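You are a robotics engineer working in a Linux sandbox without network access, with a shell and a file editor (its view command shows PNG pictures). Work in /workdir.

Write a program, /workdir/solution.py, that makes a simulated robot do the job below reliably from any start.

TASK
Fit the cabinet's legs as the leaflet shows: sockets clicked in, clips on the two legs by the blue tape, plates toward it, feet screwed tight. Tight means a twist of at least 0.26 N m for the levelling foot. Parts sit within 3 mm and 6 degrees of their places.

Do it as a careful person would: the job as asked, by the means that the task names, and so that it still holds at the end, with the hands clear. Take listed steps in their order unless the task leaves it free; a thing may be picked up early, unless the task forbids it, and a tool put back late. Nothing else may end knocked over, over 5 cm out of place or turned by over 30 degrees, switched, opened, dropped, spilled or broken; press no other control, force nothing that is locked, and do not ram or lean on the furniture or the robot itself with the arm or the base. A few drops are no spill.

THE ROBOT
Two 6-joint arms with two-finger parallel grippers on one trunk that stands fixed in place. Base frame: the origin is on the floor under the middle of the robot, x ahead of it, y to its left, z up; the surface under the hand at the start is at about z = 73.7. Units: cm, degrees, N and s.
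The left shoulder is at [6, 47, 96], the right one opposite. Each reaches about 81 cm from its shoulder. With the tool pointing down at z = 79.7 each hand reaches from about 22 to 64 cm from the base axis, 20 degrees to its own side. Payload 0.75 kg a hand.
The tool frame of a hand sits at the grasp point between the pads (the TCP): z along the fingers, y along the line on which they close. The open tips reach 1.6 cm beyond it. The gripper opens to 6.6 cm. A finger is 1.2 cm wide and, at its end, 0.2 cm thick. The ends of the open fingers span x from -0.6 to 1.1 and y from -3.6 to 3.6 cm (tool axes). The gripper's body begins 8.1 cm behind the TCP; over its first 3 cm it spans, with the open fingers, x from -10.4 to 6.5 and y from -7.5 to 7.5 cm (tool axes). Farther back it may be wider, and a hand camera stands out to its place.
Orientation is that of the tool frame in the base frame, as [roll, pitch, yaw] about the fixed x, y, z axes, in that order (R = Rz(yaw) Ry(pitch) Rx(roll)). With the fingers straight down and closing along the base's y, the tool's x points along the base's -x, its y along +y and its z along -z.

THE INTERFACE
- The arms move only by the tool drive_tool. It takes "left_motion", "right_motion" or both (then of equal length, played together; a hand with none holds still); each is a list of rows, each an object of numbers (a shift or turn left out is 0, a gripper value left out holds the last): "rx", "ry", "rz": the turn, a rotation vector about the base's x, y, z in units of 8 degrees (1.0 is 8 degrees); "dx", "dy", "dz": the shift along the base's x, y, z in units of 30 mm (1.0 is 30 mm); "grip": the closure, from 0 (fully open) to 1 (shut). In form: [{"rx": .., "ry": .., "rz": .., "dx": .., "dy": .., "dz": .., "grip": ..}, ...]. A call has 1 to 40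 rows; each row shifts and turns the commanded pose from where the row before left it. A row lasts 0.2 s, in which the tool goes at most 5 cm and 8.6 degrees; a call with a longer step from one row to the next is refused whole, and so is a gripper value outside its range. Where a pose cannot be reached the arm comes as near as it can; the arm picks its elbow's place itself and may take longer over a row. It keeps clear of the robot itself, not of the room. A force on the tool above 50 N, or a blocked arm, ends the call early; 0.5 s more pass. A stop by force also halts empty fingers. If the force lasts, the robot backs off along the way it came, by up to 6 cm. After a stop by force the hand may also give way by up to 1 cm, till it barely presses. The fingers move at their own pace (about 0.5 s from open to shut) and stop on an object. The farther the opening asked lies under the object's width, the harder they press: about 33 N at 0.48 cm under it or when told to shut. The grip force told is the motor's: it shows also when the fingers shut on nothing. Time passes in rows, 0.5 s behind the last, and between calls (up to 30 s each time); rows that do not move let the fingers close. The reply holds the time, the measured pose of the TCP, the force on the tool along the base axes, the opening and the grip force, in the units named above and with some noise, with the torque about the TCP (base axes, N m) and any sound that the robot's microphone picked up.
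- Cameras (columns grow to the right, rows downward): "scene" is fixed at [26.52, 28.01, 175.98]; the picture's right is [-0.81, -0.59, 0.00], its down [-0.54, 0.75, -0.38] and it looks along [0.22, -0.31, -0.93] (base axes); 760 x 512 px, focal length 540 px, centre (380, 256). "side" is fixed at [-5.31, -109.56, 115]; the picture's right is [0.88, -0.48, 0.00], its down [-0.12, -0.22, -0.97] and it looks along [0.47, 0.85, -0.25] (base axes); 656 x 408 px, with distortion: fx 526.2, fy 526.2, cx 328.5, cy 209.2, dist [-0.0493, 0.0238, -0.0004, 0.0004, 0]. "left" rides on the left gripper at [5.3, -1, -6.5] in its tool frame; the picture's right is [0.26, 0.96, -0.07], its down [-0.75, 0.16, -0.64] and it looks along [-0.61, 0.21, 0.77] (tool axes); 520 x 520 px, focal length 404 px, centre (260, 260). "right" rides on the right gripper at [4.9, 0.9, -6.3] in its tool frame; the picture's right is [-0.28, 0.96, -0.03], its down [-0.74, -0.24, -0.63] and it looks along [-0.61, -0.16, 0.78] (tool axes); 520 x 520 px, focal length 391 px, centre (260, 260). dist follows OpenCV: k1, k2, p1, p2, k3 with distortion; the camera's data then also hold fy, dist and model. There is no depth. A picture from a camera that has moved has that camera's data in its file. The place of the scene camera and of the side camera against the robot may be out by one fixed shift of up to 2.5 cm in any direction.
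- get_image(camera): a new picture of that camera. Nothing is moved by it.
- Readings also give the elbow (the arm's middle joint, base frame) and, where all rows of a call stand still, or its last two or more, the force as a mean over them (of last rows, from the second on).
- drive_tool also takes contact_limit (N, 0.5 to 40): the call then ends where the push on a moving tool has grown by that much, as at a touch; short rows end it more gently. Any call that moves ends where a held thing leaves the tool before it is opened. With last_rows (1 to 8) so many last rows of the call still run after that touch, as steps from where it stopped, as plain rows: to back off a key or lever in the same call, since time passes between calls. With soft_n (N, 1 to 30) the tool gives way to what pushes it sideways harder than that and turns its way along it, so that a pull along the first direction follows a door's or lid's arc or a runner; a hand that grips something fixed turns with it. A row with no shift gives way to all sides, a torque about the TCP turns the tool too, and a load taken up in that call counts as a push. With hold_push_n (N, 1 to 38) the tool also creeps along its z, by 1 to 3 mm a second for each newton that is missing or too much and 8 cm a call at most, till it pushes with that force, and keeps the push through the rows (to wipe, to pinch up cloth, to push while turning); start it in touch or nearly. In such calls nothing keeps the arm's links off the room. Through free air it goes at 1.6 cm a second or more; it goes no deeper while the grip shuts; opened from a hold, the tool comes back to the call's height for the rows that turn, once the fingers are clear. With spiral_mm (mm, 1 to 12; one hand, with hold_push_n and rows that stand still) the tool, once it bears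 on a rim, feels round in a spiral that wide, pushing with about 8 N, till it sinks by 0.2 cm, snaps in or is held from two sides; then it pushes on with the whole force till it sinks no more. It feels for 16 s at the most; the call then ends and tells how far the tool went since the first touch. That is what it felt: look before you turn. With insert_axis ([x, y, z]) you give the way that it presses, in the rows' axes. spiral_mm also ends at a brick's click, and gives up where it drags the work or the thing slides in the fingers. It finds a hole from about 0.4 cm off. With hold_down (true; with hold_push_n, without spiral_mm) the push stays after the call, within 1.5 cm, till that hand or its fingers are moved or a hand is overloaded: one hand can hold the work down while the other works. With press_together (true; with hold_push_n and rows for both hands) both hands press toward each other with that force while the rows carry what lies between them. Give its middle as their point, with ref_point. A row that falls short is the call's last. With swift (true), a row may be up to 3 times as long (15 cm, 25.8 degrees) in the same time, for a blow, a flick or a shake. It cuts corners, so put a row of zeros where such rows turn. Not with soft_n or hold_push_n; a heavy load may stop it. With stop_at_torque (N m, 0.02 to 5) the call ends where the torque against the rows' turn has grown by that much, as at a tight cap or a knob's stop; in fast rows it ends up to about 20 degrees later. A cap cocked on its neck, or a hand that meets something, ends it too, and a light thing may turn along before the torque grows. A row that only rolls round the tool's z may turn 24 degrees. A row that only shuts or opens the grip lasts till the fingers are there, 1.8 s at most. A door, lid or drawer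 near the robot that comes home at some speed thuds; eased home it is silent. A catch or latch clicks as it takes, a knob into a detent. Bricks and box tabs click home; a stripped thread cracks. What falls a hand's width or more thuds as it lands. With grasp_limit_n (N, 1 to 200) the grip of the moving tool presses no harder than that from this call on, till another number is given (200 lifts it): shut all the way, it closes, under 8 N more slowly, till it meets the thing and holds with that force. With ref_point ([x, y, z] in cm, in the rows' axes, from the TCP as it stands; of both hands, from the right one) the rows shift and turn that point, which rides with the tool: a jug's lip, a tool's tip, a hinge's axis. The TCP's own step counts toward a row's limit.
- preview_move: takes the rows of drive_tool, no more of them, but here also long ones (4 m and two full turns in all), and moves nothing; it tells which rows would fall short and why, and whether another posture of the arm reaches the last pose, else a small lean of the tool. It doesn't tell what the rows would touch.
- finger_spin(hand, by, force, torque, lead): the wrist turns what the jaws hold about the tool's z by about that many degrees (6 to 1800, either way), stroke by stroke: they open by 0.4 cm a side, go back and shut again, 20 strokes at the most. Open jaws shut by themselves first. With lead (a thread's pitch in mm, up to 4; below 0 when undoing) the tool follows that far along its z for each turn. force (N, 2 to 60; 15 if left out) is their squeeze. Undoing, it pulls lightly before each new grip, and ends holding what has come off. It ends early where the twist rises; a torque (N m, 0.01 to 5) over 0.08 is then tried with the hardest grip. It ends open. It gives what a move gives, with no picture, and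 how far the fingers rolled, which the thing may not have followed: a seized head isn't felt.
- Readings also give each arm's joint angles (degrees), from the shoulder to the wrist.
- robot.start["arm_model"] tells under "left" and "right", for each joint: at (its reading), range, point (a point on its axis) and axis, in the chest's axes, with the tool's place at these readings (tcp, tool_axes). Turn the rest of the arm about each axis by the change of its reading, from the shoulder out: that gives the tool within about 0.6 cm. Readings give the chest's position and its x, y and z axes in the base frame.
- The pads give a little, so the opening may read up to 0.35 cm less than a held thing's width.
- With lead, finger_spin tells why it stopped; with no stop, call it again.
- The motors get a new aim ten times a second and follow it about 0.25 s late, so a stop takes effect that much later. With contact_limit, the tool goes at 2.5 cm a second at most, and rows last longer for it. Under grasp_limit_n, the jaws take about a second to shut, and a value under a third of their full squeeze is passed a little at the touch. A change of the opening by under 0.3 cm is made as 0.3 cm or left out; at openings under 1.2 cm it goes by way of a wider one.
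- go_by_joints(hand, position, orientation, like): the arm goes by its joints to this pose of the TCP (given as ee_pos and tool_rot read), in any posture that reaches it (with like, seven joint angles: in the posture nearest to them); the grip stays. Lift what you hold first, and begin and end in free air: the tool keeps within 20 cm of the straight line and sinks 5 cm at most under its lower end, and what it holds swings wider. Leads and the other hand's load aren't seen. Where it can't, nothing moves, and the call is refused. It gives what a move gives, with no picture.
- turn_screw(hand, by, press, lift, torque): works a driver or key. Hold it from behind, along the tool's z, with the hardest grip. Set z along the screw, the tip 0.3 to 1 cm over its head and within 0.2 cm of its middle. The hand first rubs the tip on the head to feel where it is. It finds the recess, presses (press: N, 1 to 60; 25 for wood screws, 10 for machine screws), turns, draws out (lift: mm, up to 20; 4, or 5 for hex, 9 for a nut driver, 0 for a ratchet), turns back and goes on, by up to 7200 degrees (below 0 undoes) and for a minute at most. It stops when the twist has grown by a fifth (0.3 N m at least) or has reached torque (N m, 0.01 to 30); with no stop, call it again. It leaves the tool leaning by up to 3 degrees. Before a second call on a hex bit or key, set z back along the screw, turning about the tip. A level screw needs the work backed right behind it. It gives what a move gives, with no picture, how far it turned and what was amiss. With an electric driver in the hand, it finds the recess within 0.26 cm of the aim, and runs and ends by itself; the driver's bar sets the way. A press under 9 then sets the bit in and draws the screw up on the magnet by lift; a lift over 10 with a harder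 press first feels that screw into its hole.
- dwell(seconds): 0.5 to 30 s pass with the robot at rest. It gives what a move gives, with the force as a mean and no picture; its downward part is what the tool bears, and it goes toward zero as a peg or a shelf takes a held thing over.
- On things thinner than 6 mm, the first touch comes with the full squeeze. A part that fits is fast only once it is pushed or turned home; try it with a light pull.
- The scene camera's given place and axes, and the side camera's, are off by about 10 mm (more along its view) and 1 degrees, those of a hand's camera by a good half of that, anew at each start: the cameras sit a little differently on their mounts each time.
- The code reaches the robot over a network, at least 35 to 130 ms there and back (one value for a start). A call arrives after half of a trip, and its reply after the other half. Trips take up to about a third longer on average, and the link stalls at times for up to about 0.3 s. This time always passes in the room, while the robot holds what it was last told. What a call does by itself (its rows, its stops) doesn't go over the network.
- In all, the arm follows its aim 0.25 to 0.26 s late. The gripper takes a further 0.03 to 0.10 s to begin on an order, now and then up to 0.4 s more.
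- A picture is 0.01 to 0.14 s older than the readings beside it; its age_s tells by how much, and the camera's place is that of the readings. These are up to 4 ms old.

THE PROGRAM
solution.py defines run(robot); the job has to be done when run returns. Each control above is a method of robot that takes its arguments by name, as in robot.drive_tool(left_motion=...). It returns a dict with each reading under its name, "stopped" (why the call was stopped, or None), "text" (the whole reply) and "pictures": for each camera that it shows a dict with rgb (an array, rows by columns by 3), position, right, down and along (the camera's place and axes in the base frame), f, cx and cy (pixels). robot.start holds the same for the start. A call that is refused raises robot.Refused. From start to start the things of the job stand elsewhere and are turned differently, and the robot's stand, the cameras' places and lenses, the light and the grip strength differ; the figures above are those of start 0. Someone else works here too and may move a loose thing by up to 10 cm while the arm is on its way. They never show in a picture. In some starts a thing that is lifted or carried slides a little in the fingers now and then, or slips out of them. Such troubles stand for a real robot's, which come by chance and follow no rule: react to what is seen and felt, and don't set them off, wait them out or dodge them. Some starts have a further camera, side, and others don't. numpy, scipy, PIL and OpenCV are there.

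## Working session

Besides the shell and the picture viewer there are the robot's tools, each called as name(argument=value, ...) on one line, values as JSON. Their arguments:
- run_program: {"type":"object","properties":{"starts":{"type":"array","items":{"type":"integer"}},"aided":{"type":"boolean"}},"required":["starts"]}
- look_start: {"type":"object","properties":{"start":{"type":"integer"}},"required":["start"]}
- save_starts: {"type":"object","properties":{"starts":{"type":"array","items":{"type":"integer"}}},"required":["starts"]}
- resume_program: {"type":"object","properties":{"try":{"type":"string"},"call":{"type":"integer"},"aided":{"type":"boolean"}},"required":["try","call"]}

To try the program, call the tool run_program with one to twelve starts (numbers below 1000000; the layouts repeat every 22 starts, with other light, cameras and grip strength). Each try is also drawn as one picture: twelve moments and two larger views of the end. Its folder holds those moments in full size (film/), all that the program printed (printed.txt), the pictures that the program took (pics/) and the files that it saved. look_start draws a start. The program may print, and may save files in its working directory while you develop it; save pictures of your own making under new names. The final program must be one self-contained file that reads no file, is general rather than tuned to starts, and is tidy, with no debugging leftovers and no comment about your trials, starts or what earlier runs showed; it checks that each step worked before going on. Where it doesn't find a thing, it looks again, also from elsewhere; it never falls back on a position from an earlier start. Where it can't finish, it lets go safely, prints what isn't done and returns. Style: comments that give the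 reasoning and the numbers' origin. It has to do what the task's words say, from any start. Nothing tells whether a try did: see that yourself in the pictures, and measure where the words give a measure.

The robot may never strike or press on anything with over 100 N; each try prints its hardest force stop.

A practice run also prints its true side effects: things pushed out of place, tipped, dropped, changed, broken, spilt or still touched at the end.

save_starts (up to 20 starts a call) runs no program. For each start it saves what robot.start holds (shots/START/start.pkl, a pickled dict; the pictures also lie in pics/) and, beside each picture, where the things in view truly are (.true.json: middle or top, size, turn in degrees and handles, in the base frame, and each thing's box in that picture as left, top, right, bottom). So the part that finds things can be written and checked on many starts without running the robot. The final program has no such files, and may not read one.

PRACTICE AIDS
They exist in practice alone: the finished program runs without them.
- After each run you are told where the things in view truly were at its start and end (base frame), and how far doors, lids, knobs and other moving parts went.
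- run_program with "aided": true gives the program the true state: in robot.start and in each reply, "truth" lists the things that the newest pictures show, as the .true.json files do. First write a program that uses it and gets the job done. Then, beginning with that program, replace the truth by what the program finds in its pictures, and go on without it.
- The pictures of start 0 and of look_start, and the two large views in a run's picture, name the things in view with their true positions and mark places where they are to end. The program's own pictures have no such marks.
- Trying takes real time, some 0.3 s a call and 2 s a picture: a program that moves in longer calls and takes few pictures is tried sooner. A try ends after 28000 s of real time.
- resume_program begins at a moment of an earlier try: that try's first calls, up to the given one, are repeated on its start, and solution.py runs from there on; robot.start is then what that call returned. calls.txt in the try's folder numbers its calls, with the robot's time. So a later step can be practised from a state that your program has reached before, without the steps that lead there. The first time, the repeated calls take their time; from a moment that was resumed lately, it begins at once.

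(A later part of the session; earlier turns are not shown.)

```bash
cd /workdir && cat src/60_bench.py src/70_handling.py
```

```text
# ---------------------------------------------------------------------------
# The bench: what is where, and the looks that keep this true
# ---------------------------------------------------------------------------

STEPS = ("socket", "leg", "clip", "foot")  # the leaflet's order
# The least likeness in the scene picture, where clutter reaches 0.7 (0.4 for the clip's thin outline).
SURE = {"socket": 0.78, "leg": 0.72, "clip": 0.42, "foot": 0.8}
PANEL_DOUBT = (1.0, 1.0, 0.05, 0.2, 0.2, 3.0)


@functools.lru_cache
def hand_points(opening):
    """Points on the hand's underside: the fingers, the cross that its body forms, the camera."""
    half, points = opening / 2, []
    for share in np.linspace(0, 1, 12):
        width, thickness = 0.6 + 1.9 * share, min(0.3 + 4.8 * share, 4.2)
        finger = oblong(-width, width, half, half + thickness, 1.8 - 9.9 * share)
        points += [finger, finger * [1, -1, 1]]
    body = [oblong(-4, 4, -7.5, 7.5, -8.1), oblong(-10.4, 6.5, -2.5, 2.5, -8.1), oblong(4, 6.8, -2.3, 2.3, -5.4)]
    return np.vstack(points + [along(face, 1.2)[0] for face in body])


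class Bench:
    def __init__(self, robot):
        self.link = Link(robot)
        self.arms = [Arm(self.link, side) for side in ("left", "right")]
        self.shapes, self.panel, self.edge, self.scene_pose = None, None, None, None
        self.blocks, self.loose = {}, []
        self.fitted = {corner: {} for corner in CORNERS}  # by kind, with poses in the panel's frame

    @property
    def scale(self):
        return self.panel.shape.scale

    @property
    def table(self):
        return self.panel.place[2] - PANEL[2] * self.scale

    @property
    def boards(self):
        return [self.panel] + list(self.blocks.values())

    def stack(self, corner):
        return {kind: thing.at(self.panel.pose @ thing.pose) for kind, thing in self.fitted[corner].items()}

    def parts(self, but_near=None):
        """All parts on the bench, or those that aren't at or under the given point."""
        parts = self.loose + [thing for corner in CORNERS for thing in self.stack(corner).values()]
        return [part for part in parts
                if but_near is None or norm((part.place - but_near)[:2]) > 2.5 or part.place[2] > but_near[2] + 4]

    def clutter(self):
        """What spoils the outline of a dark load by lying behind it."""
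        return self.parts() + [Thing(self.shapes["print"], self.panel.pose)]

    def arm_for(self, corner):
        return self.arms["right" in corner]

    def seat(self, kind, corner):
        """Where a part belongs, in the panel's frame."""
        height = {"socket": 0, "foot": self.shapes["socket"].height + self.shapes["leg"].height}
        return frame(np.array(CORNERS[corner]) * self.scale + UP * height.get(kind, self.shapes["socket"].height))

    def standing(self, kind, place, yaw):
        """A loose part upright at this place: in its block, or else on its stem."""
        board = next((board for board in self.boards if board.outside(place) < 0), None)
        sunk = board is not None and board.kind == HOMES.get(kind)
        level = (board.place[2] if board else self.table) + (0 if sunk else self.shapes[kind].stem)
        return Thing(self.shapes[kind], upright([*place[:2], level], yaw), sunk)

    # Getting about

    def room(self, pose, opening, at=None, load=None):
        """How far the hand and its load stay from everything, apart from what is at the point where they work."""
        points = hand_points(min(opening, OPENING))
        points = carry(pose, np.vstack([points] + ([body[::4] for body in load.bodies] if load else [])))
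        gaps = [np.maximum(norm((points - other.place)[:, :2], axis=1) - other.shape.radius,
                           np.maximum(points[:, 2] - other.top[2], other.place[2] - points[:, 2]))
                for other in self.parts(but_near=at) if norm((other.place - pose[:3, 3])[:2]) < 22]
        gaps += [np.maximum(board.outside(points), points[:, 2] - board.place[2])
                 for board in self.boards if at is None or board.outside(at) > 0]
        return min([gap.min() for gap in gaps] + [9.0])

    def travel(self, arm, goal, grip=None):
        """Goes up, over everything near the way, and down to the goal, with the other arm out of the way."""
        for other in self.arms:
            if other is not arm and norm(other.tool[:3, 3] - self.rest(other)[:3, 3]) > 6:
                self.fly(other, self.rest(other))
        self.fly(arm, goal, grip)

    def fly(self, arm, goal, grip=None):
        here = arm.tool
        way = np.linspace(here[:2, 3], goal[:2, 3], 30)
        tops = [part.top[2] for part in self.parts() if norm(way - part.place[:2], axis=1).min() < 11]
        hang = norm(carry(arm.load.pose, -UP * arm.load.shape.stem)) if arm.load else 2.0
        level = max(tops + [TABLE_GUESS + 4]) + hang + 2.5
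        if norm(way[-1] - way[0]) < 0.4:
            level = 0
        first, last = (arm.eased(raised(pose, max(level - pose[2, 3], 0))) for pose in (here, goal))
        arm.move(*arm.sweep(first, last), arm.eased(goal), pace=3.5 if arm.load else 4.3, grip=grip)

    @staticmethod
    def rest(arm):
        """Before its own shoulder, where it hides nothing from the scene camera."""
        return frame(arm.shoulder + [19, np.sign(arm.shoulder[1]) * 4, 5], DOWN)

    def park(self):
        for arm in self.arms:
            if arm.command is None:
                arm.back_off()
            if norm(arm.tool[:3, 3] - self.rest(arm)[:3, 3]) > 3:
                self.fly(arm, self.rest(arm))

    # Looking

    def view(self, arm, margin=0.06):
        return View(self.link.picture(arm.side), arm.tool @ arm.mount, finger_bodies(arm.tool, arm.gap, margin))

    def look_at(self, arm, part, axes, distance=13.0):
        """A view of the whole part, with the tool's axes as given, from no nearer than the open hand has room."""
        for further in range(30):
            pose = arm.looking(axes, (part.place + part.top) / 2, distance + part.shape.height / 2 + further)
            axes = arm.eased(pose)[:3, :3]
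            if pose[2, 3] > part.top[2] + 3.5 and arm.slack(pose) > 0.3 and self.room(pose, OPENING) > 1.2:
                break
        self.travel(arm, pose, OPENING)
        return self.view(arm)

    def calibrate(self):
        self.park()
        picture = self.link.picture("scene")
        scene = View(picture, camera_pose(picture))
        rough = panel_by_its_tape(scene)
        if rough is None:
            raise Trouble("the panel isn't to be seen")
        calibration = Calibration(self.arms, *rough)
        calibration.misses(calibration.values)
        for arm in self.arms:
            sights = 0
            for look in LOOKS:
                self.travel(arm, look_pose(arm, calibration.panel, look), OPENING)
                view = self.view(arm, 0.7)
                radius, turn = (10, 9) if sights == 0 else (5, 6)
                fit = find_panel(view, calibration.panel, radius, turn, (4, 4, 3, 4, 4, 5))
                log("cal", arm.side, look, fit, to_six(inv(calibration.panel.pose) @ fit.pose))  #DEV
                if fit.support > 0.85 and fit.count > 70:
                    calibration.add(arm, view, fit)
                    sights += 1
            if sights < 6:
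                raise Trouble(f"the {arm.side} hand can't make out the panel")
        log("calibrated", calibration.values, calibration.misses(calibration.values)[41:].std())  #DEV
        if calibration.misses(calibration.values).std() > 3:
            raise Trouble("the looks at the panel disagree")
        self.panel = calibration.panel
        self.shapes = make_shapes(self.scale)
        # With the panel known, the scene camera's own error shows.
        eye = scene.pose[:3, 3]
        pose = frame(eye + (rough[0][:3, 3] - eye) * self.scale / rough[1], rough[0][:3, :3])
        fit = Fit(scene, self.panel.at(pose), (3, 3, 3, 1, 1, 1), (4, 3, 2, 2))
        self.scene_pose = self.panel.pose @ inv(fit.pose) @ scene.pose

    def note_panel(self, pose):
        pose = upright([*pose[:2, 3], self.panel.place[2]], yaw_of(pose))
        for part in self.loose:
            if self.panel.outside(part.place) < 0:
                part.pose = pose @ inv(self.panel.pose) @ part.pose
        self.panel = self.panel.at(pose)

    def survey(self):
        """Finds the panel, the blocks and all loose parts anew, in the scene picture."""
        self.park()
        view = View(self.link.picture("scene"), self.scene_pose)
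        known, self.loose = [part for part in self.loose if part.kind == "socket"], []
        fit = Fit(view, self.panel, PANEL_DOUBT, (4, 3, 2), self.parts())
        rough = panel_by_its_tape(view) if fit.support < 0.8 else None
        if rough:
            self.note_panel(rough[0])
            fit = Fit(view, self.panel, PANEL_DOUBT, (8, 5, 3, 2), self.parts())
        if fit.support < 0.6:
            raise Trouble("the panel isn't to be seen")
        self.note_panel(fit.pose)
        if self.edge is None:
            self.edge = table_edge(view, self.table, self.panel)
        found = []
        for kind in ("socket", "clip", "leg", "foot"):  # a socket's hole is like a leg, a clip like a foot
            level = self.table + (BOARDS[HOMES[kind]][2] * self.scale if kind in HOMES else 0)
            for mark, thing in spot(view, Thing(self.shapes[kind], frame([np.mean(WORK_AREA), 0, level])), 66, 12):
                taken = any(norm((other.place - thing.place)[:2]) < 3.5 for other in found + self.parts())
                behind = view.read(view.mask(bodies_of(self.parts())), view.project(thing.top))
                if mark > SURE[kind] and not taken and not behind and carry(inv(self.edge), thing.place)[0] > -2:
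                    found.append(thing)
        for name in set(HOMES.values()):
            unseen = Thing(self.shapes[name], frame(UP * (self.table + BOARDS[name][2] * self.scale)))
            inside = [part for part in found if HOMES.get(part.kind) == name and self.panel.outside(part.place) > 0]
            block = find_block(view, self.blocks.pop(name, unseen), inside, found)
            if block:
                self.blocks[name] = block
        for thing in found:
            pixel, yaw = view.project(thing.top)[None], yaw_of(thing.pose)
            part = self.standing(thing.kind, thing.place, yaw)
            if part.sunk:
                yaw = yaw_of(self.blocks[HOMES[thing.kind]].pose)
            elif part.kind == "socket" and known:
                yaw += quarter_turns(part, min(known, key=lambda other: norm(other.place - part.place)))
            self.loose.append(self.standing(thing.kind, view.on_level(pixel, part.top[2])[0], yaw))
        log("survey", self.edge[0, 3], yaw_of(self.edge), *self.boards, *self.loose)  #DEV

    def see_panel(self, view, others=()):
        """The panel's pose just as this view has it, so with the view's own small errors."""
        others = self.parts() + list(others)
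        pose = self.with_sockets(view, Fit(view, self.panel, PANEL_DOUBT, (14, 8, 5, 3, 3), others), others, 0)
        if pose is None:
            pose = self.with_sockets(view, find_panel(view, self.panel, 3, 6, PANEL_DOUBT, others), others, 50)
        if pose is None:
            raise Trouble("the panel isn't where it was")
        self.note_panel(pose)
        return pose

    def with_sockets(self, view, fit, others, least):
        """Refines a fit of the panel by the sockets on it; from near by, they tell more than its edge.

        Gives None if the picture speaks against it, or confirms fewer than the least number of points."""
        pose, weight, pull = fit.pose, fit.weight + np.diag(1 / np.square(PANEL_DOUBT)), np.zeros(6)
        fits = [fit]
        for stack in self.fitted.values():
            if "socket" in stack:
                socket = stack["socket"].at(pose @ stack["socket"].pose)
                rest = [other for other in others if other.kind != "socket" or norm(other.place - socket.place) > 4]
                fits.append(fit := Fit(view, socket, PANEL_DOUBT, (14, 8, 5, 3, 3), rest, about=pose))
                if fit.support > 0.75:
                    weight = weight + fit.weight
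                    pull += fit.weight @ to_six(inv(pose) @ fit.pose @ inv(stack["socket"].pose))
        pose = pose @ from_six(np.linalg.solve(weight, pull))
        if fits[0].support > 0.9 and fits[0].count > 60:  # so much of the panel itself is proof enough
            fits = fits[:1]
        confirmed, count = sum(fit.support * fit.count for fit in fits), sum(fit.count for fit in fits if fit.count >= 12)
        log("  panel", *[f for f in fits if f.count], to_six(inv(self.panel.pose) @ pose), self.panel.at(pose))  #DEV
        return pose if confirmed >= max(0.7 * count, least) else None

    def look_with_load(self, arm, tool, target):
        """Goes near the tool pose, to where the load doesn't hide the target, and sees the load and the panel.

        A dark load shows well only with the bare panel behind it."""
        view, best = View(self.link.robot.start["pictures"][arm.side], tool), (-np.inf, None)
        bodies = bodies_of(self.clutter())
        ahead = unit(np.cross(tool[:3, 1], UP))
        least = min(self.room(raised(tool, 2.0), arm.gap, target, arm.load) - 0.2, 1.5)
        for forward, sideways, height in itertools.product((-6, -3, 0, 3), (-8, -5.5, -3, 0, 3, 5.5, 8), (3, 6, 9)):
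            pose = shifted(tool, ahead * forward + tool[:3, 1] * sideways + UP * height)
            load = arm.load.at(pose @ arm.load.pose)
            view.pose = pose @ arm.mount
            hidden = view.mask(finger_bodies(pose, arm.gap, 0.1) + load.bodies, 6)
            worth = -view.read(hidden, view.project(target + disc(2.4, 0))).mean()
            if load.shape.tint == DARK:
                pixels = view.project(carry(load.pose, disc(2.0, -load.shape.stem)))
                off_panel = self.panel.outside(view.on_level(pixels, self.panel.place[2])) > 0
                worth -= 2 * np.mean(off_panel | view.read(view.mask(bodies), pixels))
            worth -= 0.03 * norm([forward, sideways, height]) + max(1 - arm.slack(pose), 0)
            if worth > best[0]:  # the way on from there is straight
                room = min(self.room(between(pose, raised(tool, 2.0), share), arm.gap, target, arm.load)
                           for share in (0, 0.3, 0.6))
                best = max(best, (worth - 3 * max(least - room, 0), pose), key=lambda pair: pair[0])
        self.travel(arm, best[1])
        self.check_load(arm)
        view = self.view(arm)
        self.see_load(arm, view)
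        return view, self.see_panel(view)

    @staticmethod
    def check_load(arm):
        if arm.gap < 0.8:
            kind, arm.load = arm.load.kind, None
            raise Trouble(f"the {kind} slipped out of the fingers")

    def see_load(self, arm, view):
        """Finds how the part lies in the fingers, where it may have slid or swung."""
< truncated lines 277-349 >
...rt.kind == "leg":  # the tenon has to show: inside the picture, and not behind the leg's own rim
            cameras = poses @ arm.mount
            rays = unit(carry(part.pose, -UP * part.shape.stem) - cameras[:, :3, 3])
            above = np.degrees(np.arcsin(arm.upper_ray[1]) - np.arcsin((rays * cameras[:, :3, 1]).sum(axis=1)))
            aslant = np.degrees(np.arccos(-rays[:, 2]))
            costs += (np.maximum(above + 8, 0) + 0.4 * np.maximum(28 - aslant, 0)) * (0.1 if goal is None else 1.0)
        if goal is not None:
            lift = frame(UP * (self.way_in(part.kind) + 0.5))
            costs += 1.5 * arm.strain((lift @ alike(goal) @ inv(part.pose))[:, None] @ poses).min(axis=0)
        return poses, costs

    def easiest(self, part, poses, costs, places):
        """(cost, index) of the best tool pose that has room for holding the part at its place."""
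        best = np.inf, 0
        for i in np.argsort(costs):
            if costs[i] >= best[0]:
                break
            room = self.room(poses[i], part.shape.waist + LEEWAY, places[i])
            if room > 0.1:
                best = min(best, (costs[i] + 4 * max(1.0 - room, 0), i))
        return best

    def best_grasp(self, arm, part, goal=None, later=0.0):
        """(cost, tool pose) of the easiest grasp, with its later costs; the cost is infinite if there is none."""
        poses, costs = self.grasp_costs(arm, part, goal)
        cost, i = self.easiest(part, poses, costs + later, [part.place] * len(poses))
        return cost, poses[i]

    def way_in(self, kind):
        """How far a part sinks from its first touch to its seat."""
        return self.shapes["leg"].height if kind == "clip" else self.shapes[kind].stem

    def tool_for(self, arm, goal):
        """The easiest tool pose that brings the load to the goal, or to a pose that is as good."""
        poses = alike(goal) @ inv(arm.load.pose)
        costs = arm.strain(frame(UP * 0.5) @ poses, 140, spare=0)
        if np.isinf(costs.min()):
            raise Trouble(f"the {goal.kind} can't be brought there as it is held")
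        return poses[costs.argmin()]

    # Picking and setting down

    def close_look(self, arm, part, grasp):
        """Looks at a loose part from just over its grasp; if it isn't there, from higher up."""
        for distance, radius, least in ((12.5, 1.5, 0.55), (30.0, 13.0, 0.8)):
            view, others = self.look_at(arm, part, grasp[:3, :3], distance), self.parts(but_near=part.place)
            seen = [thing for mark, thing in spot(view, part, radius, 1 if radius < 2 else 5, others)
                    if mark > least * SURE[part.kind]]
            if seen:
                thing = min(seen, key=lambda thing: norm(thing.place - part.place))
                if norm(thing.place - part.place) > 2 and part.sunk:
                    break  # its block has been moved, with all the others in it
                if part.kind == "socket":
                    thing.pose = spun(thing.pose, quarter_turns(thing, part))
                log("  look", distance, thing.place - part.place, thing)  #DEV
                return thing
        raise Trouble(f"the {part.kind} isn't where it was")

    def take_hold(self, arm, part, grasp):
        """From above the part: down round it, and shut."""
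        above = raised(grasp, part.shape.height - GRIPS[part.kind][1] * self.scale + 0.8)
        arm.move(raised(above, max(arm.tool[2, 3] - above[2, 3], 0)), above, pace=2.5, grip=part.shape.waist + LEEWAY)
        arm.settle(above, 0.15, tries=3)
        arm.move(grasp, pace=1.0)
        arm.settle(grasp, 0.07, tries=4)
        log("  round", arm, grasp)  #DEV
        if norm(arm.tool[:3, 3] - grasp[:3, 3]) > 0.5:
            raise Trouble(f"the fingers don't get round the {part.kind}")
        self.shut_on(arm, part)

    def shut_on(self, arm, part):
        arm.set_grip(0)
        if not self.holds(arm, part):
            arm.set_grip(OPENING)
            raise Trouble(f"the fingers missed the {part.kind}")

    @staticmethod
    def holds(arm, part):
        return -0.55 < arm.gap - part.shape.waist < 0.25  # the pads give by up to 0.35

    def pick(self, arm, part, goal=None, later=0.0):
        for _ in range(4):
            cost, grasp = self.best_grasp(arm, part, goal, later)
            if np.isinf(cost):
                break
            seen = self.close_look(arm, part, grasp)
            near = norm(seen.place - part.place) < 2
            moved = self.standing(part.kind, seen.place, yaw_of(seen.pose))
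            turn = abs(wrap(yaw_of(seen.pose) - yaw_of(part.pose))) if part.kind == "clip" else 0
            part.pose, part.sunk = (seen.pose, part.sunk) if near else (moved.pose, moved.sunk)
            grasp = grasps(part, grasp)
            if near and turn < 8 and arm.slack(raised(grasp, 2.5)) > 0:
                self.take_hold(arm, part, grasp)
                self.loose.remove(part)
                pose = inv(arm.tool) @ part.pose
                pose[1, 3] -= carry(pose, UP * GRIPS[part.kind][0] * self.scale)[1]  # the fingers centre it
                arm.load = Thing(part.shape, pose, sunk=False)
                arm.relax()
                arm.move(raised(arm.tool, 2.5), pace=0.6)
                self.check_load(arm)
                return
        raise Trouble(f"the {arm.side} hand can't get at the {part.kind}")

    @staticmethod
    def let_go(arm):
        arm.relax()
        here, arm.load = arm.tool, None
        arm.set_grip(arm.gap + LEEWAY - 0.3)
        arm.move(raised(here, 3.0), arm.eased(raised(here, 6.0)), pace=1.5)

    def stands(self, kind, taker, goal=None):
        """The poses in which a part can be stood on the panel, and what each then costs the taker."""
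        poses, costs = [], []
        for x, y in itertools.product((-7.5, -5, -2.5, 0, 2.5, 5, 7.5), (-10, -7, -3, 0, 3, 7)):
            part = self.standing(kind, carry(self.panel.pose, np.array([x, y, 0]) * self.scale), yaw_of(self.panel.pose))
            if all(norm((other.place - part.place)[:2]) > 8 for other in self.parts()):
                for turn in range(0, 360, 15):
                    poses.append(spun(part.pose, turn))
                    if turn < (part.shape.period or 1):
                        # Nearer the front, a part that topples may fall off the table.
                        costs.append(self.best_grasp(taker, part.at(poses[-1]), goal)[0] + 0.5 * (y < -5))
                    else:
                        costs.append(costs[-(part.shape.period or 15) // 15])
        if not poses:
            raise Trouble(f"there is no place to stand the {kind}")
        return np.array(poses), np.array(costs)

    def best_stand(self, arm, load, stands):
        """(cost, tool pose) for standing this load in the best of these poses."""
        tools = stands[0] @ inv(load.pose)
        cost, i = self.easiest(load, tools, arm.strain(frame(UP) @ tools) + stands[1], stands[0][:, :3, 3])
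        return cost, tools[i]

    def set_down(self, arm, stands):
        """Stands the load on its stem."""
        cost, tool = self.best_stand(arm, arm.load, stands)
        if np.isinf(cost):
            raise Trouble(f"there is no place to stand the {arm.load.kind}")
        place = carry(tool, arm.load.place)
        self.look_with_load(arm, tool, place - UP * arm.load.shape.stem)
        axis = tool[:3, :3] @ arm.load.pose[:3, 2]
        axes = rot(np.degrees(np.cross(axis, UP))) @ tool[:3, :3]
        tool = frame(place - axes @ arm.load.place, axes)
        arm.move(raised(tool, 2.0), raised(tool, 0.4), pace=2.0)
        arm.settle(raised(tool, 0.4), 0.1, tries=3)
        arm.move(raised(tool, -0.1), pace=0.2)
        arm.push(raised(tool, -0.1), 2.0)
        log("  down", arm, tool)  #DEV
        here = arm.tool @ arm.load.pose
        part = self.standing(arm.load.kind, here[:3, 3], yaw_of(here))
        self.loose.append(part)
        self.let_go(arm)
        return part

    def hand_over(self, giver, part, taker, goal):
        """Stands a part on the panel where, and turned so that, the taker can best bring it to the goal."""
        stands = self.stands(part.kind, taker, goal)
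        # It has to be set down with the same lean as it is picked with.
        later = [self.best_stand(giver, part.at(inv(grasp) @ part.pose), stands)[0]
                 for grasp in grasps(part)[::len(AZIMUTHS)]]
        self.pick(giver, part, later=np.repeat(later, len(AZIMUTHS)))
        return self.set_down(giver, stands)

    # Fitting

    def aim_load(self, arm, corner):
        """The tool pose at which the load first touches its hole. Both are taken from one picture,
        so that what is left of the arm's errors drops out."""
        kind = arm.load.kind
        mouth = raised(self.seat(kind, corner), self.way_in(kind))
        goal = arm.load.at(self.panel.pose @ mouth)
        view, panel = self.look_with_load(arm, self.tool_for(arm, goal), goal.place - UP * goal.shape.stem)
        goal = upright(carry(panel, mouth[:3, 3]), yaw_of(panel))
        if kind in ("clip", "foot"):  # a leg has some play in its socket
            leg = self.fitted[corner]["leg"].at(panel @ self.seat("leg", corner))
            others = [part for part in self.parts() if part.kind != "leg"]
            fit = Fit(view, leg, (0.05, 0.05, 0.03, 1.5, 1.5, 0.1), others=others)
            log("  leg top", fit, fit.thing.top - leg.top)  #DEV
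            if fit.support > 0.6:
                goal = shifted(goal, fit.thing.top - leg.top)
        return self.tool_for(arm, arm.load.at(goal))

    @staticmethod
    def sunk_by(arm, touch):
        """How far the load has gone down since the tool had the pose of the first touch."""
        return (carry(touch, arm.load.place) - carry(arm.tool, arm.load.place))[2]

    @staticmethod
    def wiggle(arm, pose, radius, twist, force):
        """Bears down while the load goes once round a small circle and twists to and fro."""
        centre = carry(pose, arm.load.place)
        circle = [turned(shifted(pose, toward(angle) * radius), centre, twist * toward(2 * angle)[1])
                  for angle in range(0, 421, 30)]
        arm.play(arm.track(circle + [pose], force))

    def feel_in(self, arm, touch):
        """Sets the load on its hole and slides it in growing circles until it sinks. Tells whether it did.

        It slides under 4 N: more would drag the loose panel or swing the part in the fingers."""
        force, depth = ENTRY[arm.load.kind]
        twist = 30 if arm.load.kind == "leg" else 12  # degrees for each cm of radius; a leg's turn is hard to see
        arm.move(raised(touch, 2.0), raised(touch, 0.35), pace=2.0)
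        arm.settle(raised(touch, 0.35), 0.05, carry(arm.load.pose, -UP * arm.load.shape.stem))
        arm.move(raised(touch, -0.05), pace=0.2)
        log("  touch", arm, touch)  #DEV
        for radius in (0.0, 0.08, 0.16, 0.24, 0.32):
            if radius:
                self.wiggle(arm, raised(touch, -self.sunk_by(arm, touch)), radius, twist * radius, 3.5)
            arm.push(raised(touch, -self.sunk_by(arm, touch)), force)
            log("  circle", radius, arm, touch)  #DEV
            if self.sunk_by(arm, touch) > depth:
                return True
        return False

    def press_home(self, arm, touch):
        """Pushes the entered load down to its seat, a socket until it clicks. Tells whether it got there."""
        kind, way, force = arm.load.kind, self.way_in(arm.load.kind), 3.0
        # A part that binds would throw the soft arm sideways, so the aim is never far ahead of it.
        while kind != "socket" and force < 16 and (before := self.sunk_by(arm, touch)) < way - 0.4:
            arm.move(raised(touch, -before - (0.5 if before < 3.5 else 0.8)), pace=0.5)
            if self.sunk_by(arm, touch) < before + 0.12:
                force += 1.5
                self.wiggle(arm, raised(touch, -before - 0.1), 0.1, 6.0 if kind == "clip" else 2.0, force)
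            log("  down", force, arm, touch)  #DEV
        # The socket's snap takes up to 32 N, and the joints' friction reads as some newtons more.
        for force in range(18, 70, 5) if kind == "socket" else (4, 9):
            if self.clicked() or arm.reading("force")[2] > 39:
                break
            arm.push(frame(arm.tool[:3, 3] - UP * 0.05, touch[:3, :3]), force)
            log("  press", force, arm, raised(touch, -way), self.link.heard)  #DEV
        return self.clicked() or -(0.12 if kind == "socket" else 0.3) < self.sunk_by(arm, touch) - way < 0.45

    def clicked(self):
        return any(sound in self.link.heard for sound in ("snap", "click"))

    def check_seat(self, arm, kind, corner, axes):
        """Looks at a part on its corner, notes its pose, and returns how far it is off: x, y, z, tilt, turn."""
        view, seat = self.look_at(arm, self.stack(corner)[kind], axes), self.seat(kind, corner)
        panel = self.see_panel(view)
        part = self.fitted[corner].pop(kind)
        turns = {"foot": FLUTE_TURNS, "clip": range(-32, 33, 8)}.get(kind, [0])
        # Once let go, it may have dropped to its seat.
        guesses = [panel @ spun(pose, turn) for pose in (part.pose, seat) for turn in turns]
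        fit = max((Fit(view, part.at(pose), (0.3, 0.3, 0.3, 1.5, 1.5, 6.0), (14, 8, 5, 3, 3), self.parts())
                   for pose in guesses), key=lambda fit: fit.closeness)
        log("  seat", fit, to_six(inv(panel @ seat) @ fit.pose), fit.thing)  #DEV
        if fit.support < 0.55:
            self.fitted[corner][kind] = part
            return np.full(5, np.inf)
        self.fitted[corner][kind] = part.at(inv(panel) @ fit.pose)
        off = inv(panel @ seat) @ fit.pose
        return np.r_[off[:3, 3], tilt_of(off), wrap(yaw_of(off)) if kind == "clip" else 0]

    def insert(self, arm, corner):
        """Brings the load to its seat; a foot only into the mouth of its thread."""
        kind = arm.load.kind
        for count in range(3):
            if count == 2 and kind == "socket":  # its pegs are hidden, and may lie the other way
                arm.load.pose = spun(arm.load.pose, 90)
            touch = self.aim_load(arm, corner)
            self.link.heard = ""
            # A clip that binds is left on its leg, as it would pull the leg out.
            if self.feel_in(arm, touch) and (kind == "foot" or self.press_home(arm, touch) or kind == "clip"):
                return
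            arm.relax()
            arm.move(raised(touch, 1.5), pace=0.3)
        raise Trouble(f"the {kind} doesn't go in")

    def leave_load(self, arm, corner):
        """Notes that the load is now on the corner, and that the panel has gone along with it."""
        pose, kind, arm.load = arm.tool @ arm.load.pose, arm.load.kind, None
        self.note_panel(shifted(self.panel.pose, (pose - self.panel.pose @ self.seat(kind, corner))[:3, 3]))
        self.fitted[corner][kind] = Thing(self.shapes[kind], inv(self.panel.pose) @ pose)
```

```bash
cd /workdir && sed -n 275,307p src/60_bench.py && sed -n 1,48p src/70_handling.py
```

```text
    def see_load(self, arm, view):
        """Finds how the part lies in the fingers, where it may have slid or swung."""
        load = arm.load.at(arm.tool @ arm.load.pose)
        up, across = load.pose[:3, 2], arm.tool[:3, 1]
        ahead = unit(np.cross(across, up))
        grip = frame(carry(load.pose, UP * GRIPS[load.kind][0] * self.scale), np.c_[ahead, np.cross(up, ahead), up])
        turns = FLUTE_TURNS if load.kind in ("foot", "clip") else [0]
        others = self.clutter() if load.shape.tint == DARK else []
        load.sunk = load.kind == "leg"  # its tenon is left out until the body is found

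        def best_fit(poses):
            return max((Fit(view, load.at(spun(pose, turn)), (0.3, 0.15, 0.3, 1.5, 4.0, 4.0), (12, 8, 5, 3, 3),
                            others, pose @ inv(load.pose) @ grip) for pose in poses for turn in turns),
                       key=lambda fit: fit.closeness)

        fit = best_fit([load.pose])
        if fit.support < 0.85:
            swung = [load.at(grip @ frame(axes=rot_y(angle)) @ inv(grip) @ load.pose) for angle in range(-24, 25, 4)]
            slides = grid(1.5, 0.1) @ np.array([ahead, up, across])
            poses = [pose for guess in swung for pose in peaks(view, [guess], slides, 3.5, view.mask(view.cover), 1)]
            moved = best_fit(poses or [load.pose])
            if moved.closeness > fit.closeness + 0.08:
                fit = moved
        if load.kind == "leg":
            load.sunk = False
            fit = best_fit([spun(fit.pose, tenon_turn(view, fit.thing, others))])
        log("  load", fit, to_six(inv(grip) @ fit.pose @ inv(load.pose) @ grip), fit.thing)  #DEV
        if fit.support < 0.6:
            raise Trouble(f"the {load.kind} can't be made out in the fingers")
        arm.load = load.at(inv(arm.tool) @ fit.pose)
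        view.cover += fit.thing.bodies


# ---------------------------------------------------------------------------
# Handling the parts
# ---------------------------------------------------------------------------

# Heights on each kind: where the pads should bear, and how low the fingertips may come
# (clear of the socket's flange, and of what the clip and the foot lie on).
GRIPS = {"socket": (1.75, 0.75), "leg": (4.0, 2.5), "clip": (1.05, 0.35), "foot": (0.95, 0.3)}
LEEWAY = 2.0  # how much wider than a part the fingers open
# The push (N) that tries whether a part has found its hole, and how far it then sinks at least;
# on the rim it reads 0.25 at most. The socket's pegs are tight, and the foot soon meets its thread.
ENTRY = {"socket": (16.0, 0.35), "leg": (9.0, 0.38), "clip": (8.0, 0.35), "foot": (7.0, 0.2)}
LEANS = np.arange(0.0, 46.0, 4.0)
AZIMUTHS = np.arange(-180.0, 180.0, 10.0)
ATTITUDES = np.array([frame(axes=leaning(azimuth, lean)) for lean in LEANS for azimuth in AZIMUTHS])


def grasps(thing, attitudes=ATTITUDES):
    """Tool poses that hold an upright part. The fingers always close level, so a lean doesn't tip it."""
    bearing, lowest = np.array(GRIPS[thing.kind]) * thing.shape.scale
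    poses, fingers = attitudes.copy(), attitudes[..., :3, 2]
    beyond = (bearing - lowest - 0.6 * norm(fingers[..., :2], axis=-1)) / -fingers[..., 2]
    poses[..., :3, 3] = carry(thing.pose, UP * bearing) + fingers * (beyond - FINGER_REACH)[..., None]
    return poses


def alike(thing):
    """The poses in which the part would sit just the same."""
    return np.array([spun(thing.pose, turn) for turn in range(0, 360, thing.shape.period or 15)])


class Hands(Bench):
    # Planning

    def grasp_costs(self, arm, part, goal=None):
        """All grasps of the part, and their strain at the pick and, if there is one, at the goal."""
        poses = grasps(part)
        lift = frame(UP * 2.5)  # the way out of a hole or into one must be in reach, too
        costs = arm.strain(lift @ poses)
        if part.kind == "clip":  # the fingers must miss the plate
            costs += np.where(np.abs(poses[:, :3, 1] @ part.pose[:3, 1]) < 0.45,
                              3 * (poses[:, :3, 1] @ part.pose[:3, 1]) ** 2, np.inf)
        if part.kind == "leg":  # the tenon has to show: inside the picture, and not behind the leg's own rim
            cameras = poses @ arm.mount
            rays = unit(carry(part.pose, -UP * part.shape.stem) - cameras[:, :3, 3])
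            above = np.degrees(np.arcsin(arm.upper_ray[1]) - np.arcsin((rays * cameras[:, :3, 1]).sum(axis=1)))
            aslant = np.degrees(np.arccos(-rays[:, 2]))
            costs += (np.maximum(above + 8, 0) + 0.4 * np.maximum(28 - aslant, 0)) * (0.1 if goal is None else 1.0)
        if goal is not None:
```

```bash
cd /workdir && cat src/80_job.py
```

```text
# ---------------------------------------------------------------------------
# The job
# ---------------------------------------------------------------------------

PITCH = 0.3  # of the foot's thread, cm a turn
# The twist read at the wrist when a foot counts as tight: the 0.26 N m asked for, the wrist's own
# friction (0.15 at most) and a margin. From about 0.8 N m on, the whole panel turns.
TIGHT = 0.55
BARELY_TIGHT = 0.46  # which has to do where the pads slip before that
PLUMB_REACH = 56.5  # from the shoulder, at which a plumb hand can still turn a foot
MOST_TURN = 24  # of the panel, which keeps this turn; a thing may end turned by 30 degrees
NEAR_HOME = 3.9  # how near the panel is put back to where it lay; a thing may end 5 cm out of place
FRONT = ("front left", "front right")


class Job(Hands):
    def __init__(self, robot):
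        super().__init__(robot)
        self.done, self.home = set(), None

    # Sliding the panel

    def stretch(self, poses):
        """How far the corners lie from their arms' shoulders at these panel poses, at the worst."""
        return np.max([norm((poses @ self.seat("socket", corner))[..., :2, 3] - self.arm_for(corner).shoulder[:2], axis=-1)
                       for corner in CORNERS], axis=0)

    def free_way(self, goal, margin=1.5):
        """Whether the panel can slide straight to the goal without coming near anything."""
        rims = [along(slab(block.pose, *BOARDS[name][:2] * self.scale), 0.5)[0] for name, block in self.blocks.items()]
        rims += [body for part in self.loose if self.panel.outside(part.place) > 0 for body in part.bodies]
        points = np.vstack(rims + [np.zeros((1, 3))])
        gaps = [self.panel.at(between(self.panel.pose, goal, share)).outside(points).min()
                for share in np.linspace(0, 1, 9)]
        return min(gaps) > min(margin, gaps[0] - 0.2)

    def effort(self, poses, start):
        """How far the panel's corners move between start and these poses, at the most."""
        corners = np.c_[slab(np.eye(4), *PANEL[:2] * self.scale), np.ones(4)].T
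        return norm((poses - start) @ corners, axis=-2).max(axis=-1)

    def inside_edge(self, poses, points):
        """How far these points of the panel are on the table's side of its edge, at the least."""
        return np.min([(inv(self.edge) @ poses @ frame(point))[:, 0, 3] for point in points], axis=0)

    def best_slide(self, poses, costs, margin):
        goal = next((poses[i] for i in np.argsort(costs)[:3000] if self.free_way(poses[i], margin)), self.panel.pose)
        log("slide", to_six(self.panel.pose), to_six(goal), self.stretch(goal))  #DEV
        return goal

    def near_pose(self):
        """Where the corners are best in reach; if it can be, straight before where the panel lay."""
        poses = np.array([shifted(turned(self.home, self.home[:3, 3], turn), shift)
                          for turn in range(-MOST_TURN, MOST_TURN + 1, 3) for shift in grid(24, 1.0)])
        # The front holes, where the pressing is done, stay over the table.
        holes = [self.seat("socket", corner)[:3, 3] for corner in FRONT]
        poses = poses[self.inside_edge(poses, holes) > 0.5]
        aside = np.abs((inv(poses) @ self.home)[:, 0, 3]) > NEAR_HOME
        return self.best_slide(poses, np.maximum(self.stretch(poses), PLUMB_REACH - 1) + 1.8 * aside
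                               + 0.05 * self.effort(poses, self.panel.pose), 1.5)

    def draw_near(self):
        """The back corners lie up to 76 cm from the shoulders, too far to work at; so both hands
        draw the panel in by its front sockets."""
        self.survey()
        goal, holds = self.near_pose(), []
        if self.stretch(self.panel.pose) < max(self.stretch(goal) + 1, PLUMB_REACH):
            return
        for arm, corner in zip(self.arms, FRONT):
            poses = grasps(self.stack(corner)["socket"])
            # Square to the panel, the two hands (15 cm wide, 25 cm apart) are clear of each other.
            skew = np.abs(poses[:, :3, 1] @ self.panel.pose[:3, 1])
            costs = arm.strain(poses) + arm.strain(goal @ inv(self.panel.pose) @ poses) + np.where(skew < 0.3, 0, np.inf)
            if np.isinf(costs.min()):
                raise Trouble("the panel is out of reach")
            self.fly(arm, raised(poses[costs.argmin()], 6.0), OPENING)
            self.see_panel(self.view(arm))
            socket = self.stack(corner)["socket"]
            self.take_hold(arm, socket, grasps(socket, poses[costs.argmin()]))
            arm.relax()
            holds.append(inv(self.panel.pose) @ arm.tool)
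        start, aim = self.panel.pose, goal
        for _ in range(3):  # the soft arms trail by a centimetre or two, so what is left is added on
            count = int(min(self.effort(aim, start) / 0.8 + 3, 40))
            way = [between(start, aim, share) for share in np.linspace(0, 1, count)]
            rows = [arm.rows(arm.track([pose @ hold for pose in way], 1.5)) for arm, hold in zip(self.arms, holds)]
            if self.link.call("drive_tool", left_motion=rows[0], right_motion=rows[1])["stopped"]:
                self.arms[0].command = self.arms[1].command = None
                raise Stopped("the panel doesn't slide")
            left, right = (arm.tool[:3, 3] for arm in self.arms)
            yaw = heading(right - left) - heading((holds[1] - holds[0])[:3, 3])
            self.note_panel(upright((left + right - rot_z(yaw) @ (holds[0] + holds[1])[:3, 3]) / 2, yaw))
            log("  slid", to_six(inv(goal) @ self.panel.pose), *self.arms)  #DEV
            left_over = self.effort(self.panel.pose, goal)
            if left_over < 0.6:
                break
            start, aim = aim, between(aim, goal @ inv(self.panel.pose) @ aim, min(1, 2 / left_over))
        for arm in self.arms:
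            arm.relax()
        for arm in self.arms:
            self.let_go(arm)

    def put_back(self):
        """Pushes the panel back by its edges. A pull on the legs would lever their sockets out."""
        self.survey()
        for azimuth in (0, 180, 90) * 2:  # a block may be in the way of one push until another is made
            poses = np.array([self.panel.pose @ frame(toward(azimuth) * length) for length in np.arange(0, 24, 0.5)])
            inside = self.inside_edge(poses, slab(np.eye(4), *PANEL[:2] * self.scale))
            costs = norm((poses - self.home)[:, :3, 3], axis=1) + 2 * np.maximum(0.5 - inside, 0)
            length = self.effort(self.best_slide(poses, costs, 0.6), self.panel.pose)
            if length > (1.9 if azimuth == 90 else NEAR_HOME) and self.shove(azimuth, length):
                self.survey()
        if norm(self.panel.place - self.home[:3, 3]) > 5:
            raise Trouble("the panel doesn't go all the way back")

    def shove(self, azimuth, length):
        """Pushes on the middle of an edge, if a hand gets there. With both open fingers bearing, it goes straight."""
        ahead, size = toward(azimuth), PANEL * self.scale
        edge = -ahead * (np.abs(ahead) @ size + 0.6) - UP * size[2] / 2

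        def way(panel, first_lean, last_lean):
            return np.array([panel @ frame(edge + ahead * go, leaning(azimuth, lean)) @ frame(-UP * FINGER_REACH)
                             for go, lean in np.linspace((-0.8, first_lean), (length, last_lean), 6)])

        offers = [(np.inf, None, None)]
        for arm, leans in itertools.product(self.arms, itertools.product(range(-20, 41, 5), repeat=2)):
            poses = way(self.panel.pose, *leans)
            touching = [poses[0], shifted(poses[-1], -length * self.panel.pose[:3, :3] @ ahead)]
            cost = arm.strain(poses).max() + abs(leans[1] - leans[0]) / 20
            if np.isfinite(cost) and min(self.room(pose, OPENING, self.panel.place - 5 * UP) for pose in touching) > 1:
                offers.append((cost, arm, leans))
        cost, arm, leans = min(offers, key=lambda offer: offer[0])
        if np.isinf(cost):
            return False
        log("  shove", azimuth, length, arm.side, leans)  #DEV
        self.travel(arm, raised(way(self.panel.pose, *leans)[0], 8.0), OPENING)
        poses = way(self.see_panel(self.view(arm)), *leans)
        arm.move(poses[0], pace=1.5)
        arm.settle(poses[0], 0.1, tries=3)
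        # It slides at about 5 N. Faster than 0.5 cm a second it chatters, which turns the clips.
        arm.play(arm.track(arm.path(poses[1:], 0.1), 3.0, self.panel.pose[:3, :3] @ ahead))
        log("  shoved", arm, poses[-1])  #DEV
        arm.relax()
        here = shifted(arm.tool, -self.panel.pose[:3, :3] @ ahead)
        arm.move(here, raised(here, 3.0), pace=1.0)
        self.note_panel(self.panel.pose @ frame(ahead * length))
        return True

    # Screwing

    @staticmethod
    def swing(arm, pose, axis, sense):
        """How far the hand can carry on round a plumb axis from this pose. The wrist's stop is at 175 degrees."""
        angles = np.arange(0, 330, 4.0)
        twist = arm.wound(pose, axis) + sense * angles
        possible = np.isfinite(arm.strain(np.array([turned(pose, axis, sense * a) for a in angles]), 180))
        return angles[max(np.argmin(possible & (sense * twist < 160)) - 1, 0)]

    def best_stroke(self, arm, foot):
        """The grasp from which the longest stroke begins, and its length.

        Out of plumb reach, a leaning hand circles the foot."""
        best = None, 20
        for lean in (0, 10, 15, 20, 25, 30, 35):
            middle = raised(grasps(foot, frame(axes=leaning(arm.outward(foot.place), lean))), -0.3)
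            half = min(self.swing(arm, middle, foot.place, sense) for sense in (1, -1))
            half = half if lean == 0 else min(half, 60)
            if 2 * half > best[1] + 8:
                best = turned(middle, foot.place, half), 2 * half
        if best[0] is None:
            raise Trouble("the foot is out of reach")
        return best

    def stroke(self, arm, foot, length, seat_level):
        """One clockwise stroke with the foot in the fingers. It ends early, and tells so, where the twist rises."""
        start, lead, angles = arm.tool, PITCH * self.scale / 360, [3.0]
        while angles[-1] < length:
            # The stop comes 0.25 s late and the twist grows by 0.15 N m a degree, so the end is taken slowly.
            angles.append(angles[-1] + (7.5 if foot.place[2] - seat_level - angles[-1] * lead > 0.22 else 3.0))
        poses, met = [raised(turned(start, foot.place, -angle), -angle * lead) for angle in angles], False
        while poses and not met:
            try:
                arm.play(arm.track(poses[:22], 3.0), stop_at_torque=0.2)
                poses, met = poses[22:], arm.twist > 0.3  # a rise in a call's last moment doesn't stop it
            except Stopped:
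                met = True
        foot.pose = shifted(foot.pose, carry(arm.tool @ inv(start), foot.place) - foot.place)
        log("  stroke", (heading(start[:3, 1]) - heading(arm.tool[:3, 1]) + 10) % 360 - 10, foot.place - [0, 0, seat_level], arm, met)  #DEV
        return met

    def turn_back(self, arm, foot):
        """Opens, swings back round the foot to where a stroke begins, shuts, and tells its length."""
        if arm.command is None:
            arm.set_grip(OPENING)
            arm.jump(arm.tool)
        else:
            arm.relax()
            arm.set_grip(OPENING)
        here, (start, length) = arm.tool, self.best_stroke(arm, foot)
        back = arm.wound(start, foot.place) - arm.wound(here, foot.place)
        way = [turned(between(here, turned(start, foot.place, -back), min(3 * share, 1)), foot.place, back * share)
               for share in np.linspace(0, 1, int(abs(back) / 16) + 3)]
        arm.play(arm.track(way + [start]), swift=True)
        arm.settle(start, 0.08, tries=3)
        self.shut_on(arm, foot)
        return length

    def twist_tight(self, arm, foot):
        """Turns on by single degrees, and tells whether the foot got tight."""
        start, twists, tight = arm.tool, [], False
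        while not tight and len(twists) < 20 and self.holds(arm, foot):
            arm.play(arm.track([turned(start, foot.place, -len(twists) - 1)], 3.0))
            twists.append(arm.twist)
            tight = twists[-1] >= TIGHT or np.sum(np.array(twists) >= BARELY_TIGHT) >= 3
        log("  twists", np.array(twists), arm, start)  #DEV
        # The twist has jammed the tenon in its socket; back in the middle of its play, the leg stands free.
        here = arm.tool
        arm.play(arm.track([turned(here, foot.place, angle) for angle in (1.5, 3.0, 4.0)], 3.0))
        return tight

    def screw(self, arm, corner):
        """Screws down the foot that the fingers are shut on, stroke by stroke, until it is tight."""
        foot = self.stack(corner)["foot"]
        axis = carry(self.panel.pose, self.seat("foot", corner)[:3, 3])
        length = self.swing(arm, arm.tool, foot.place, -1)
        for _ in range(40):
            met = self.stroke(arm, foot, length, axis[2])
            if not self.holds(arm, foot):
                break
            axis[:2] += 0.5 * (foot.place - axis)[:2]  # the panel may creep
            foot.pose = upright([*axis[:2], max(foot.place[2], axis[2] - 0.1)], 0)
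            self.fitted[corner]["foot"] = foot.at(inv(self.panel.pose) @ foot.pose)
            length = self.turn_back(arm, foot)
            if met and self.twist_tight(arm, foot):
                return
        raise Trouble("the foot doesn't get tight")

    # The steps

    def fetch(self, kind, corner):
        """Gets a part of this kind into the hand that serves the corner."""
        arm = self.arm_for(corner)
        goal = Thing(self.shapes[kind], self.panel.pose @ self.seat(kind, corner))
        parts = [part for part in self.loose if part.kind == kind]
        if not parts:
            raise Trouble(f"no loose {kind} is to be seen")
        cost, part = min(((self.best_grasp(arm, part, goal)[0], part) for part in parts), key=lambda pair: pair[0])
        if cost > 9:  # as much as a lean of 35 degrees at both ends
            offers = [(self.best_grasp(giver, part)[0], giver, part) for part in parts
                      for giver in [min(self.arms, key=lambda arm: norm(arm.shoulder - part.place))]]
            # The awkward ones are handed over; that leaves the easy ones for the arm that fits them itself.
            cost, giver, part = min(offers, key=lambda offer: abs(offer[0] - 3.5))
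            if np.isinf(cost):
                raise Trouble(f"no {kind} is within reach")
            part = self.hand_over(giver, part, arm, goal)
        self.pick(arm, part, goal)

    def sits(self, arm, kind, corner, axes=None):
        """Looks whether a part sits as it should; by default from where it can be taken hold of again."""
        axes = self.second_grasp(arm, kind, corner)[:3, :3] if axes is None else axes
        x, y, z, tilt, turn = self.check_seat(arm, kind, corner, axes)
        # The task allows 0.3 cm and 6 degrees; one picture tells the height only to about 0.15 cm.
        return norm([x, y]) < 0.28 and abs(z) < 0.35 and tilt < 3.5 and abs(turn) < 3.0

    def second_grasp(self, arm, kind, corner):
        part = self.stack(corner)[kind]
        # Under a foot, which is wider, the fingers have to come in aslant.
        least = 32 if kind != "foot" and "foot" in self.fitted[corner] else 0
        later = np.repeat(np.where(LEANS < least, np.inf, 0), len(AZIMUTHS))
        cost, grasp = self.best_grasp(arm, part, part.at(self.panel.pose @ self.seat(kind, corner)), later)
        if np.isinf(cost):
            raise Trouble(f"the {kind} is out of reach")
        return grasp

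    def straighten(self, arm, kind, corner):
        """Works a part that sits high, askew or turned down onto its seat."""
        part, grasp = self.stack(corner)[kind], self.second_grasp(arm, kind, corner)
        self.travel(arm, raised(grasp, 6.0), OPENING)
        self.take_hold(arm, part, grasp)
        arm.relax()
        seat = self.panel.pose @ self.seat(kind, corner)
        if part.kind != "clip":
            seat = upright(seat[:3, 3], yaw_of(part.pose))
        arm.load = part.at(inv(arm.tool) @ part.pose)
        try:
            tool = raised(seat, part.place[2] - seat[2, 3]) @ inv(arm.load.pose)
            arm.move(tool, pace=0.2)
            self.wiggle(arm, tool, 0.1, 1.5, 4.0)
            if part.kind == "foot":  # if its socket has come up, this clicks it in again
                for force in (12, 22, 32):
                    arm.push(arm.tool, force)
                arm.relax()
            else:
                self.press_home(arm, raised(seat, self.way_in(part.kind)) @ inv(arm.load.pose))
        finally:
            self.leave_load(arm, corner)

    def fit(self, kind, corner):
        arm = self.arm_for(corner)
        right = kind in self.fitted[corner] and self.sits(arm, kind, corner)
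        # Whether a socket has clicked and a foot is tight doesn't show.
        if (kind, corner) not in self.done and kind in ("socket", "foot") or not right:
            self.done.discard((kind, corner))
            self.link.heard = ""
            if kind in self.fitted[corner]:
                self.straighten(arm, kind, corner)
            else:
                self.fetch(kind, corner)
                self.insert(arm, corner)
                self.leave_load(arm, corner)
            if kind == "foot":
                self.screw(arm, corner)
            self.let_go(arm)
            if kind == "foot" or kind == "socket" and self.clicked():
                self.done.add((kind, corner))
            if not self.sits(arm, kind, corner, arm.tool[:3, :3]) and not (kind == "socket" and self.clicked()):
                self.done.discard((kind, corner))
                raise Trouble(f"the {kind} doesn't sit right")
        self.fitted[corner][kind].pose = self.seat(kind, corner)
        self.done.add((kind, corner))

    def recover(self):
        """After any trouble: frees the hands, looks at everything anew, and sets down what they hold."""
        for arm in self.arms:
            if arm.load and arm.gap < 0.8:
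                arm.load = None
            if arm.command is not None:
                arm.relax()
            if not arm.load:
                arm.set_grip(OPENING)
            arm.back_off()
        if self.panel:
            self.survey()
        for arm in self.arms:
            if arm.load:
                self.set_down(arm, self.stands(arm.load.kind, arm))

    def attempt(self, what, action, *arguments, tries=4):
        """Does a step, again after trouble. Tells whether it worked."""
        for count in range(tries):
            log("==", what, count)  #DEV
            try:
                if count or any(arm.load or arm.command is None for arm in self.arms):
                    self.recover()
                action(*arguments)
                return True
            except (Trouble, self.link.robot.Refused) as trouble:
                print(f"{what}: {trouble}")
        return False

    def work(self):
        for arm in self.arms:
            arm.jump(arm.tool)
        if self.attempt("calibrating", self.calibrate) and self.attempt("looking round", self.survey):
            self.home = self.panel.pose
            self.assemble()

    def assemble(self):
        for kind, corner in PLAN:
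            if (kind, corner) in self.done:  #DEV
                continue  #DEV
            if kind != "socket" and ("socket" if kind == "leg" else "leg", corner) not in self.done:
                continue
            if (kind, corner) == PLAN[2] and self.done >= set(PLAN[:2]):
                self.attempt("drawing the panel near", self.draw_near)
            self.attempt(f"{corner} {kind}", self.fit, kind, corner, tries=6)
        self.attempt("putting the panel back", self.put_back, tries=2)
        for corner in FRONT:  # the clips are loose on their legs, and may have turned since
            if ("clip", corner) in self.done:
                self.attempt(f"{corner} clip", self.fit, "clip", corner)


# The front sockets come first, as they are the handles for sliding the panel. Otherwise each
# step begins on the side where its parts lie, and at the back, so that the hand needn't reach over.
PLAN = ([("socket", corner) for corner in CORNERS]
        + [("leg", corner) for corner in ("back right", "front right", "back left", "front left")]
        + [("clip", corner) for corner in FRONT]
        + [("foot", corner) for corner in ("back right", "front right", "back left", "front left")])


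def run(robot):
    job = Job(robot)
    job.work()
    job.attempt("clearing the hands", job.park, tries=2)
    undone = [f"{corner} {kind}" for kind, corner in PLAN if (kind, corner) not in job.done]
    print("Not done: " + ", ".join(undone) if undone else "All legs are fitted.")
```

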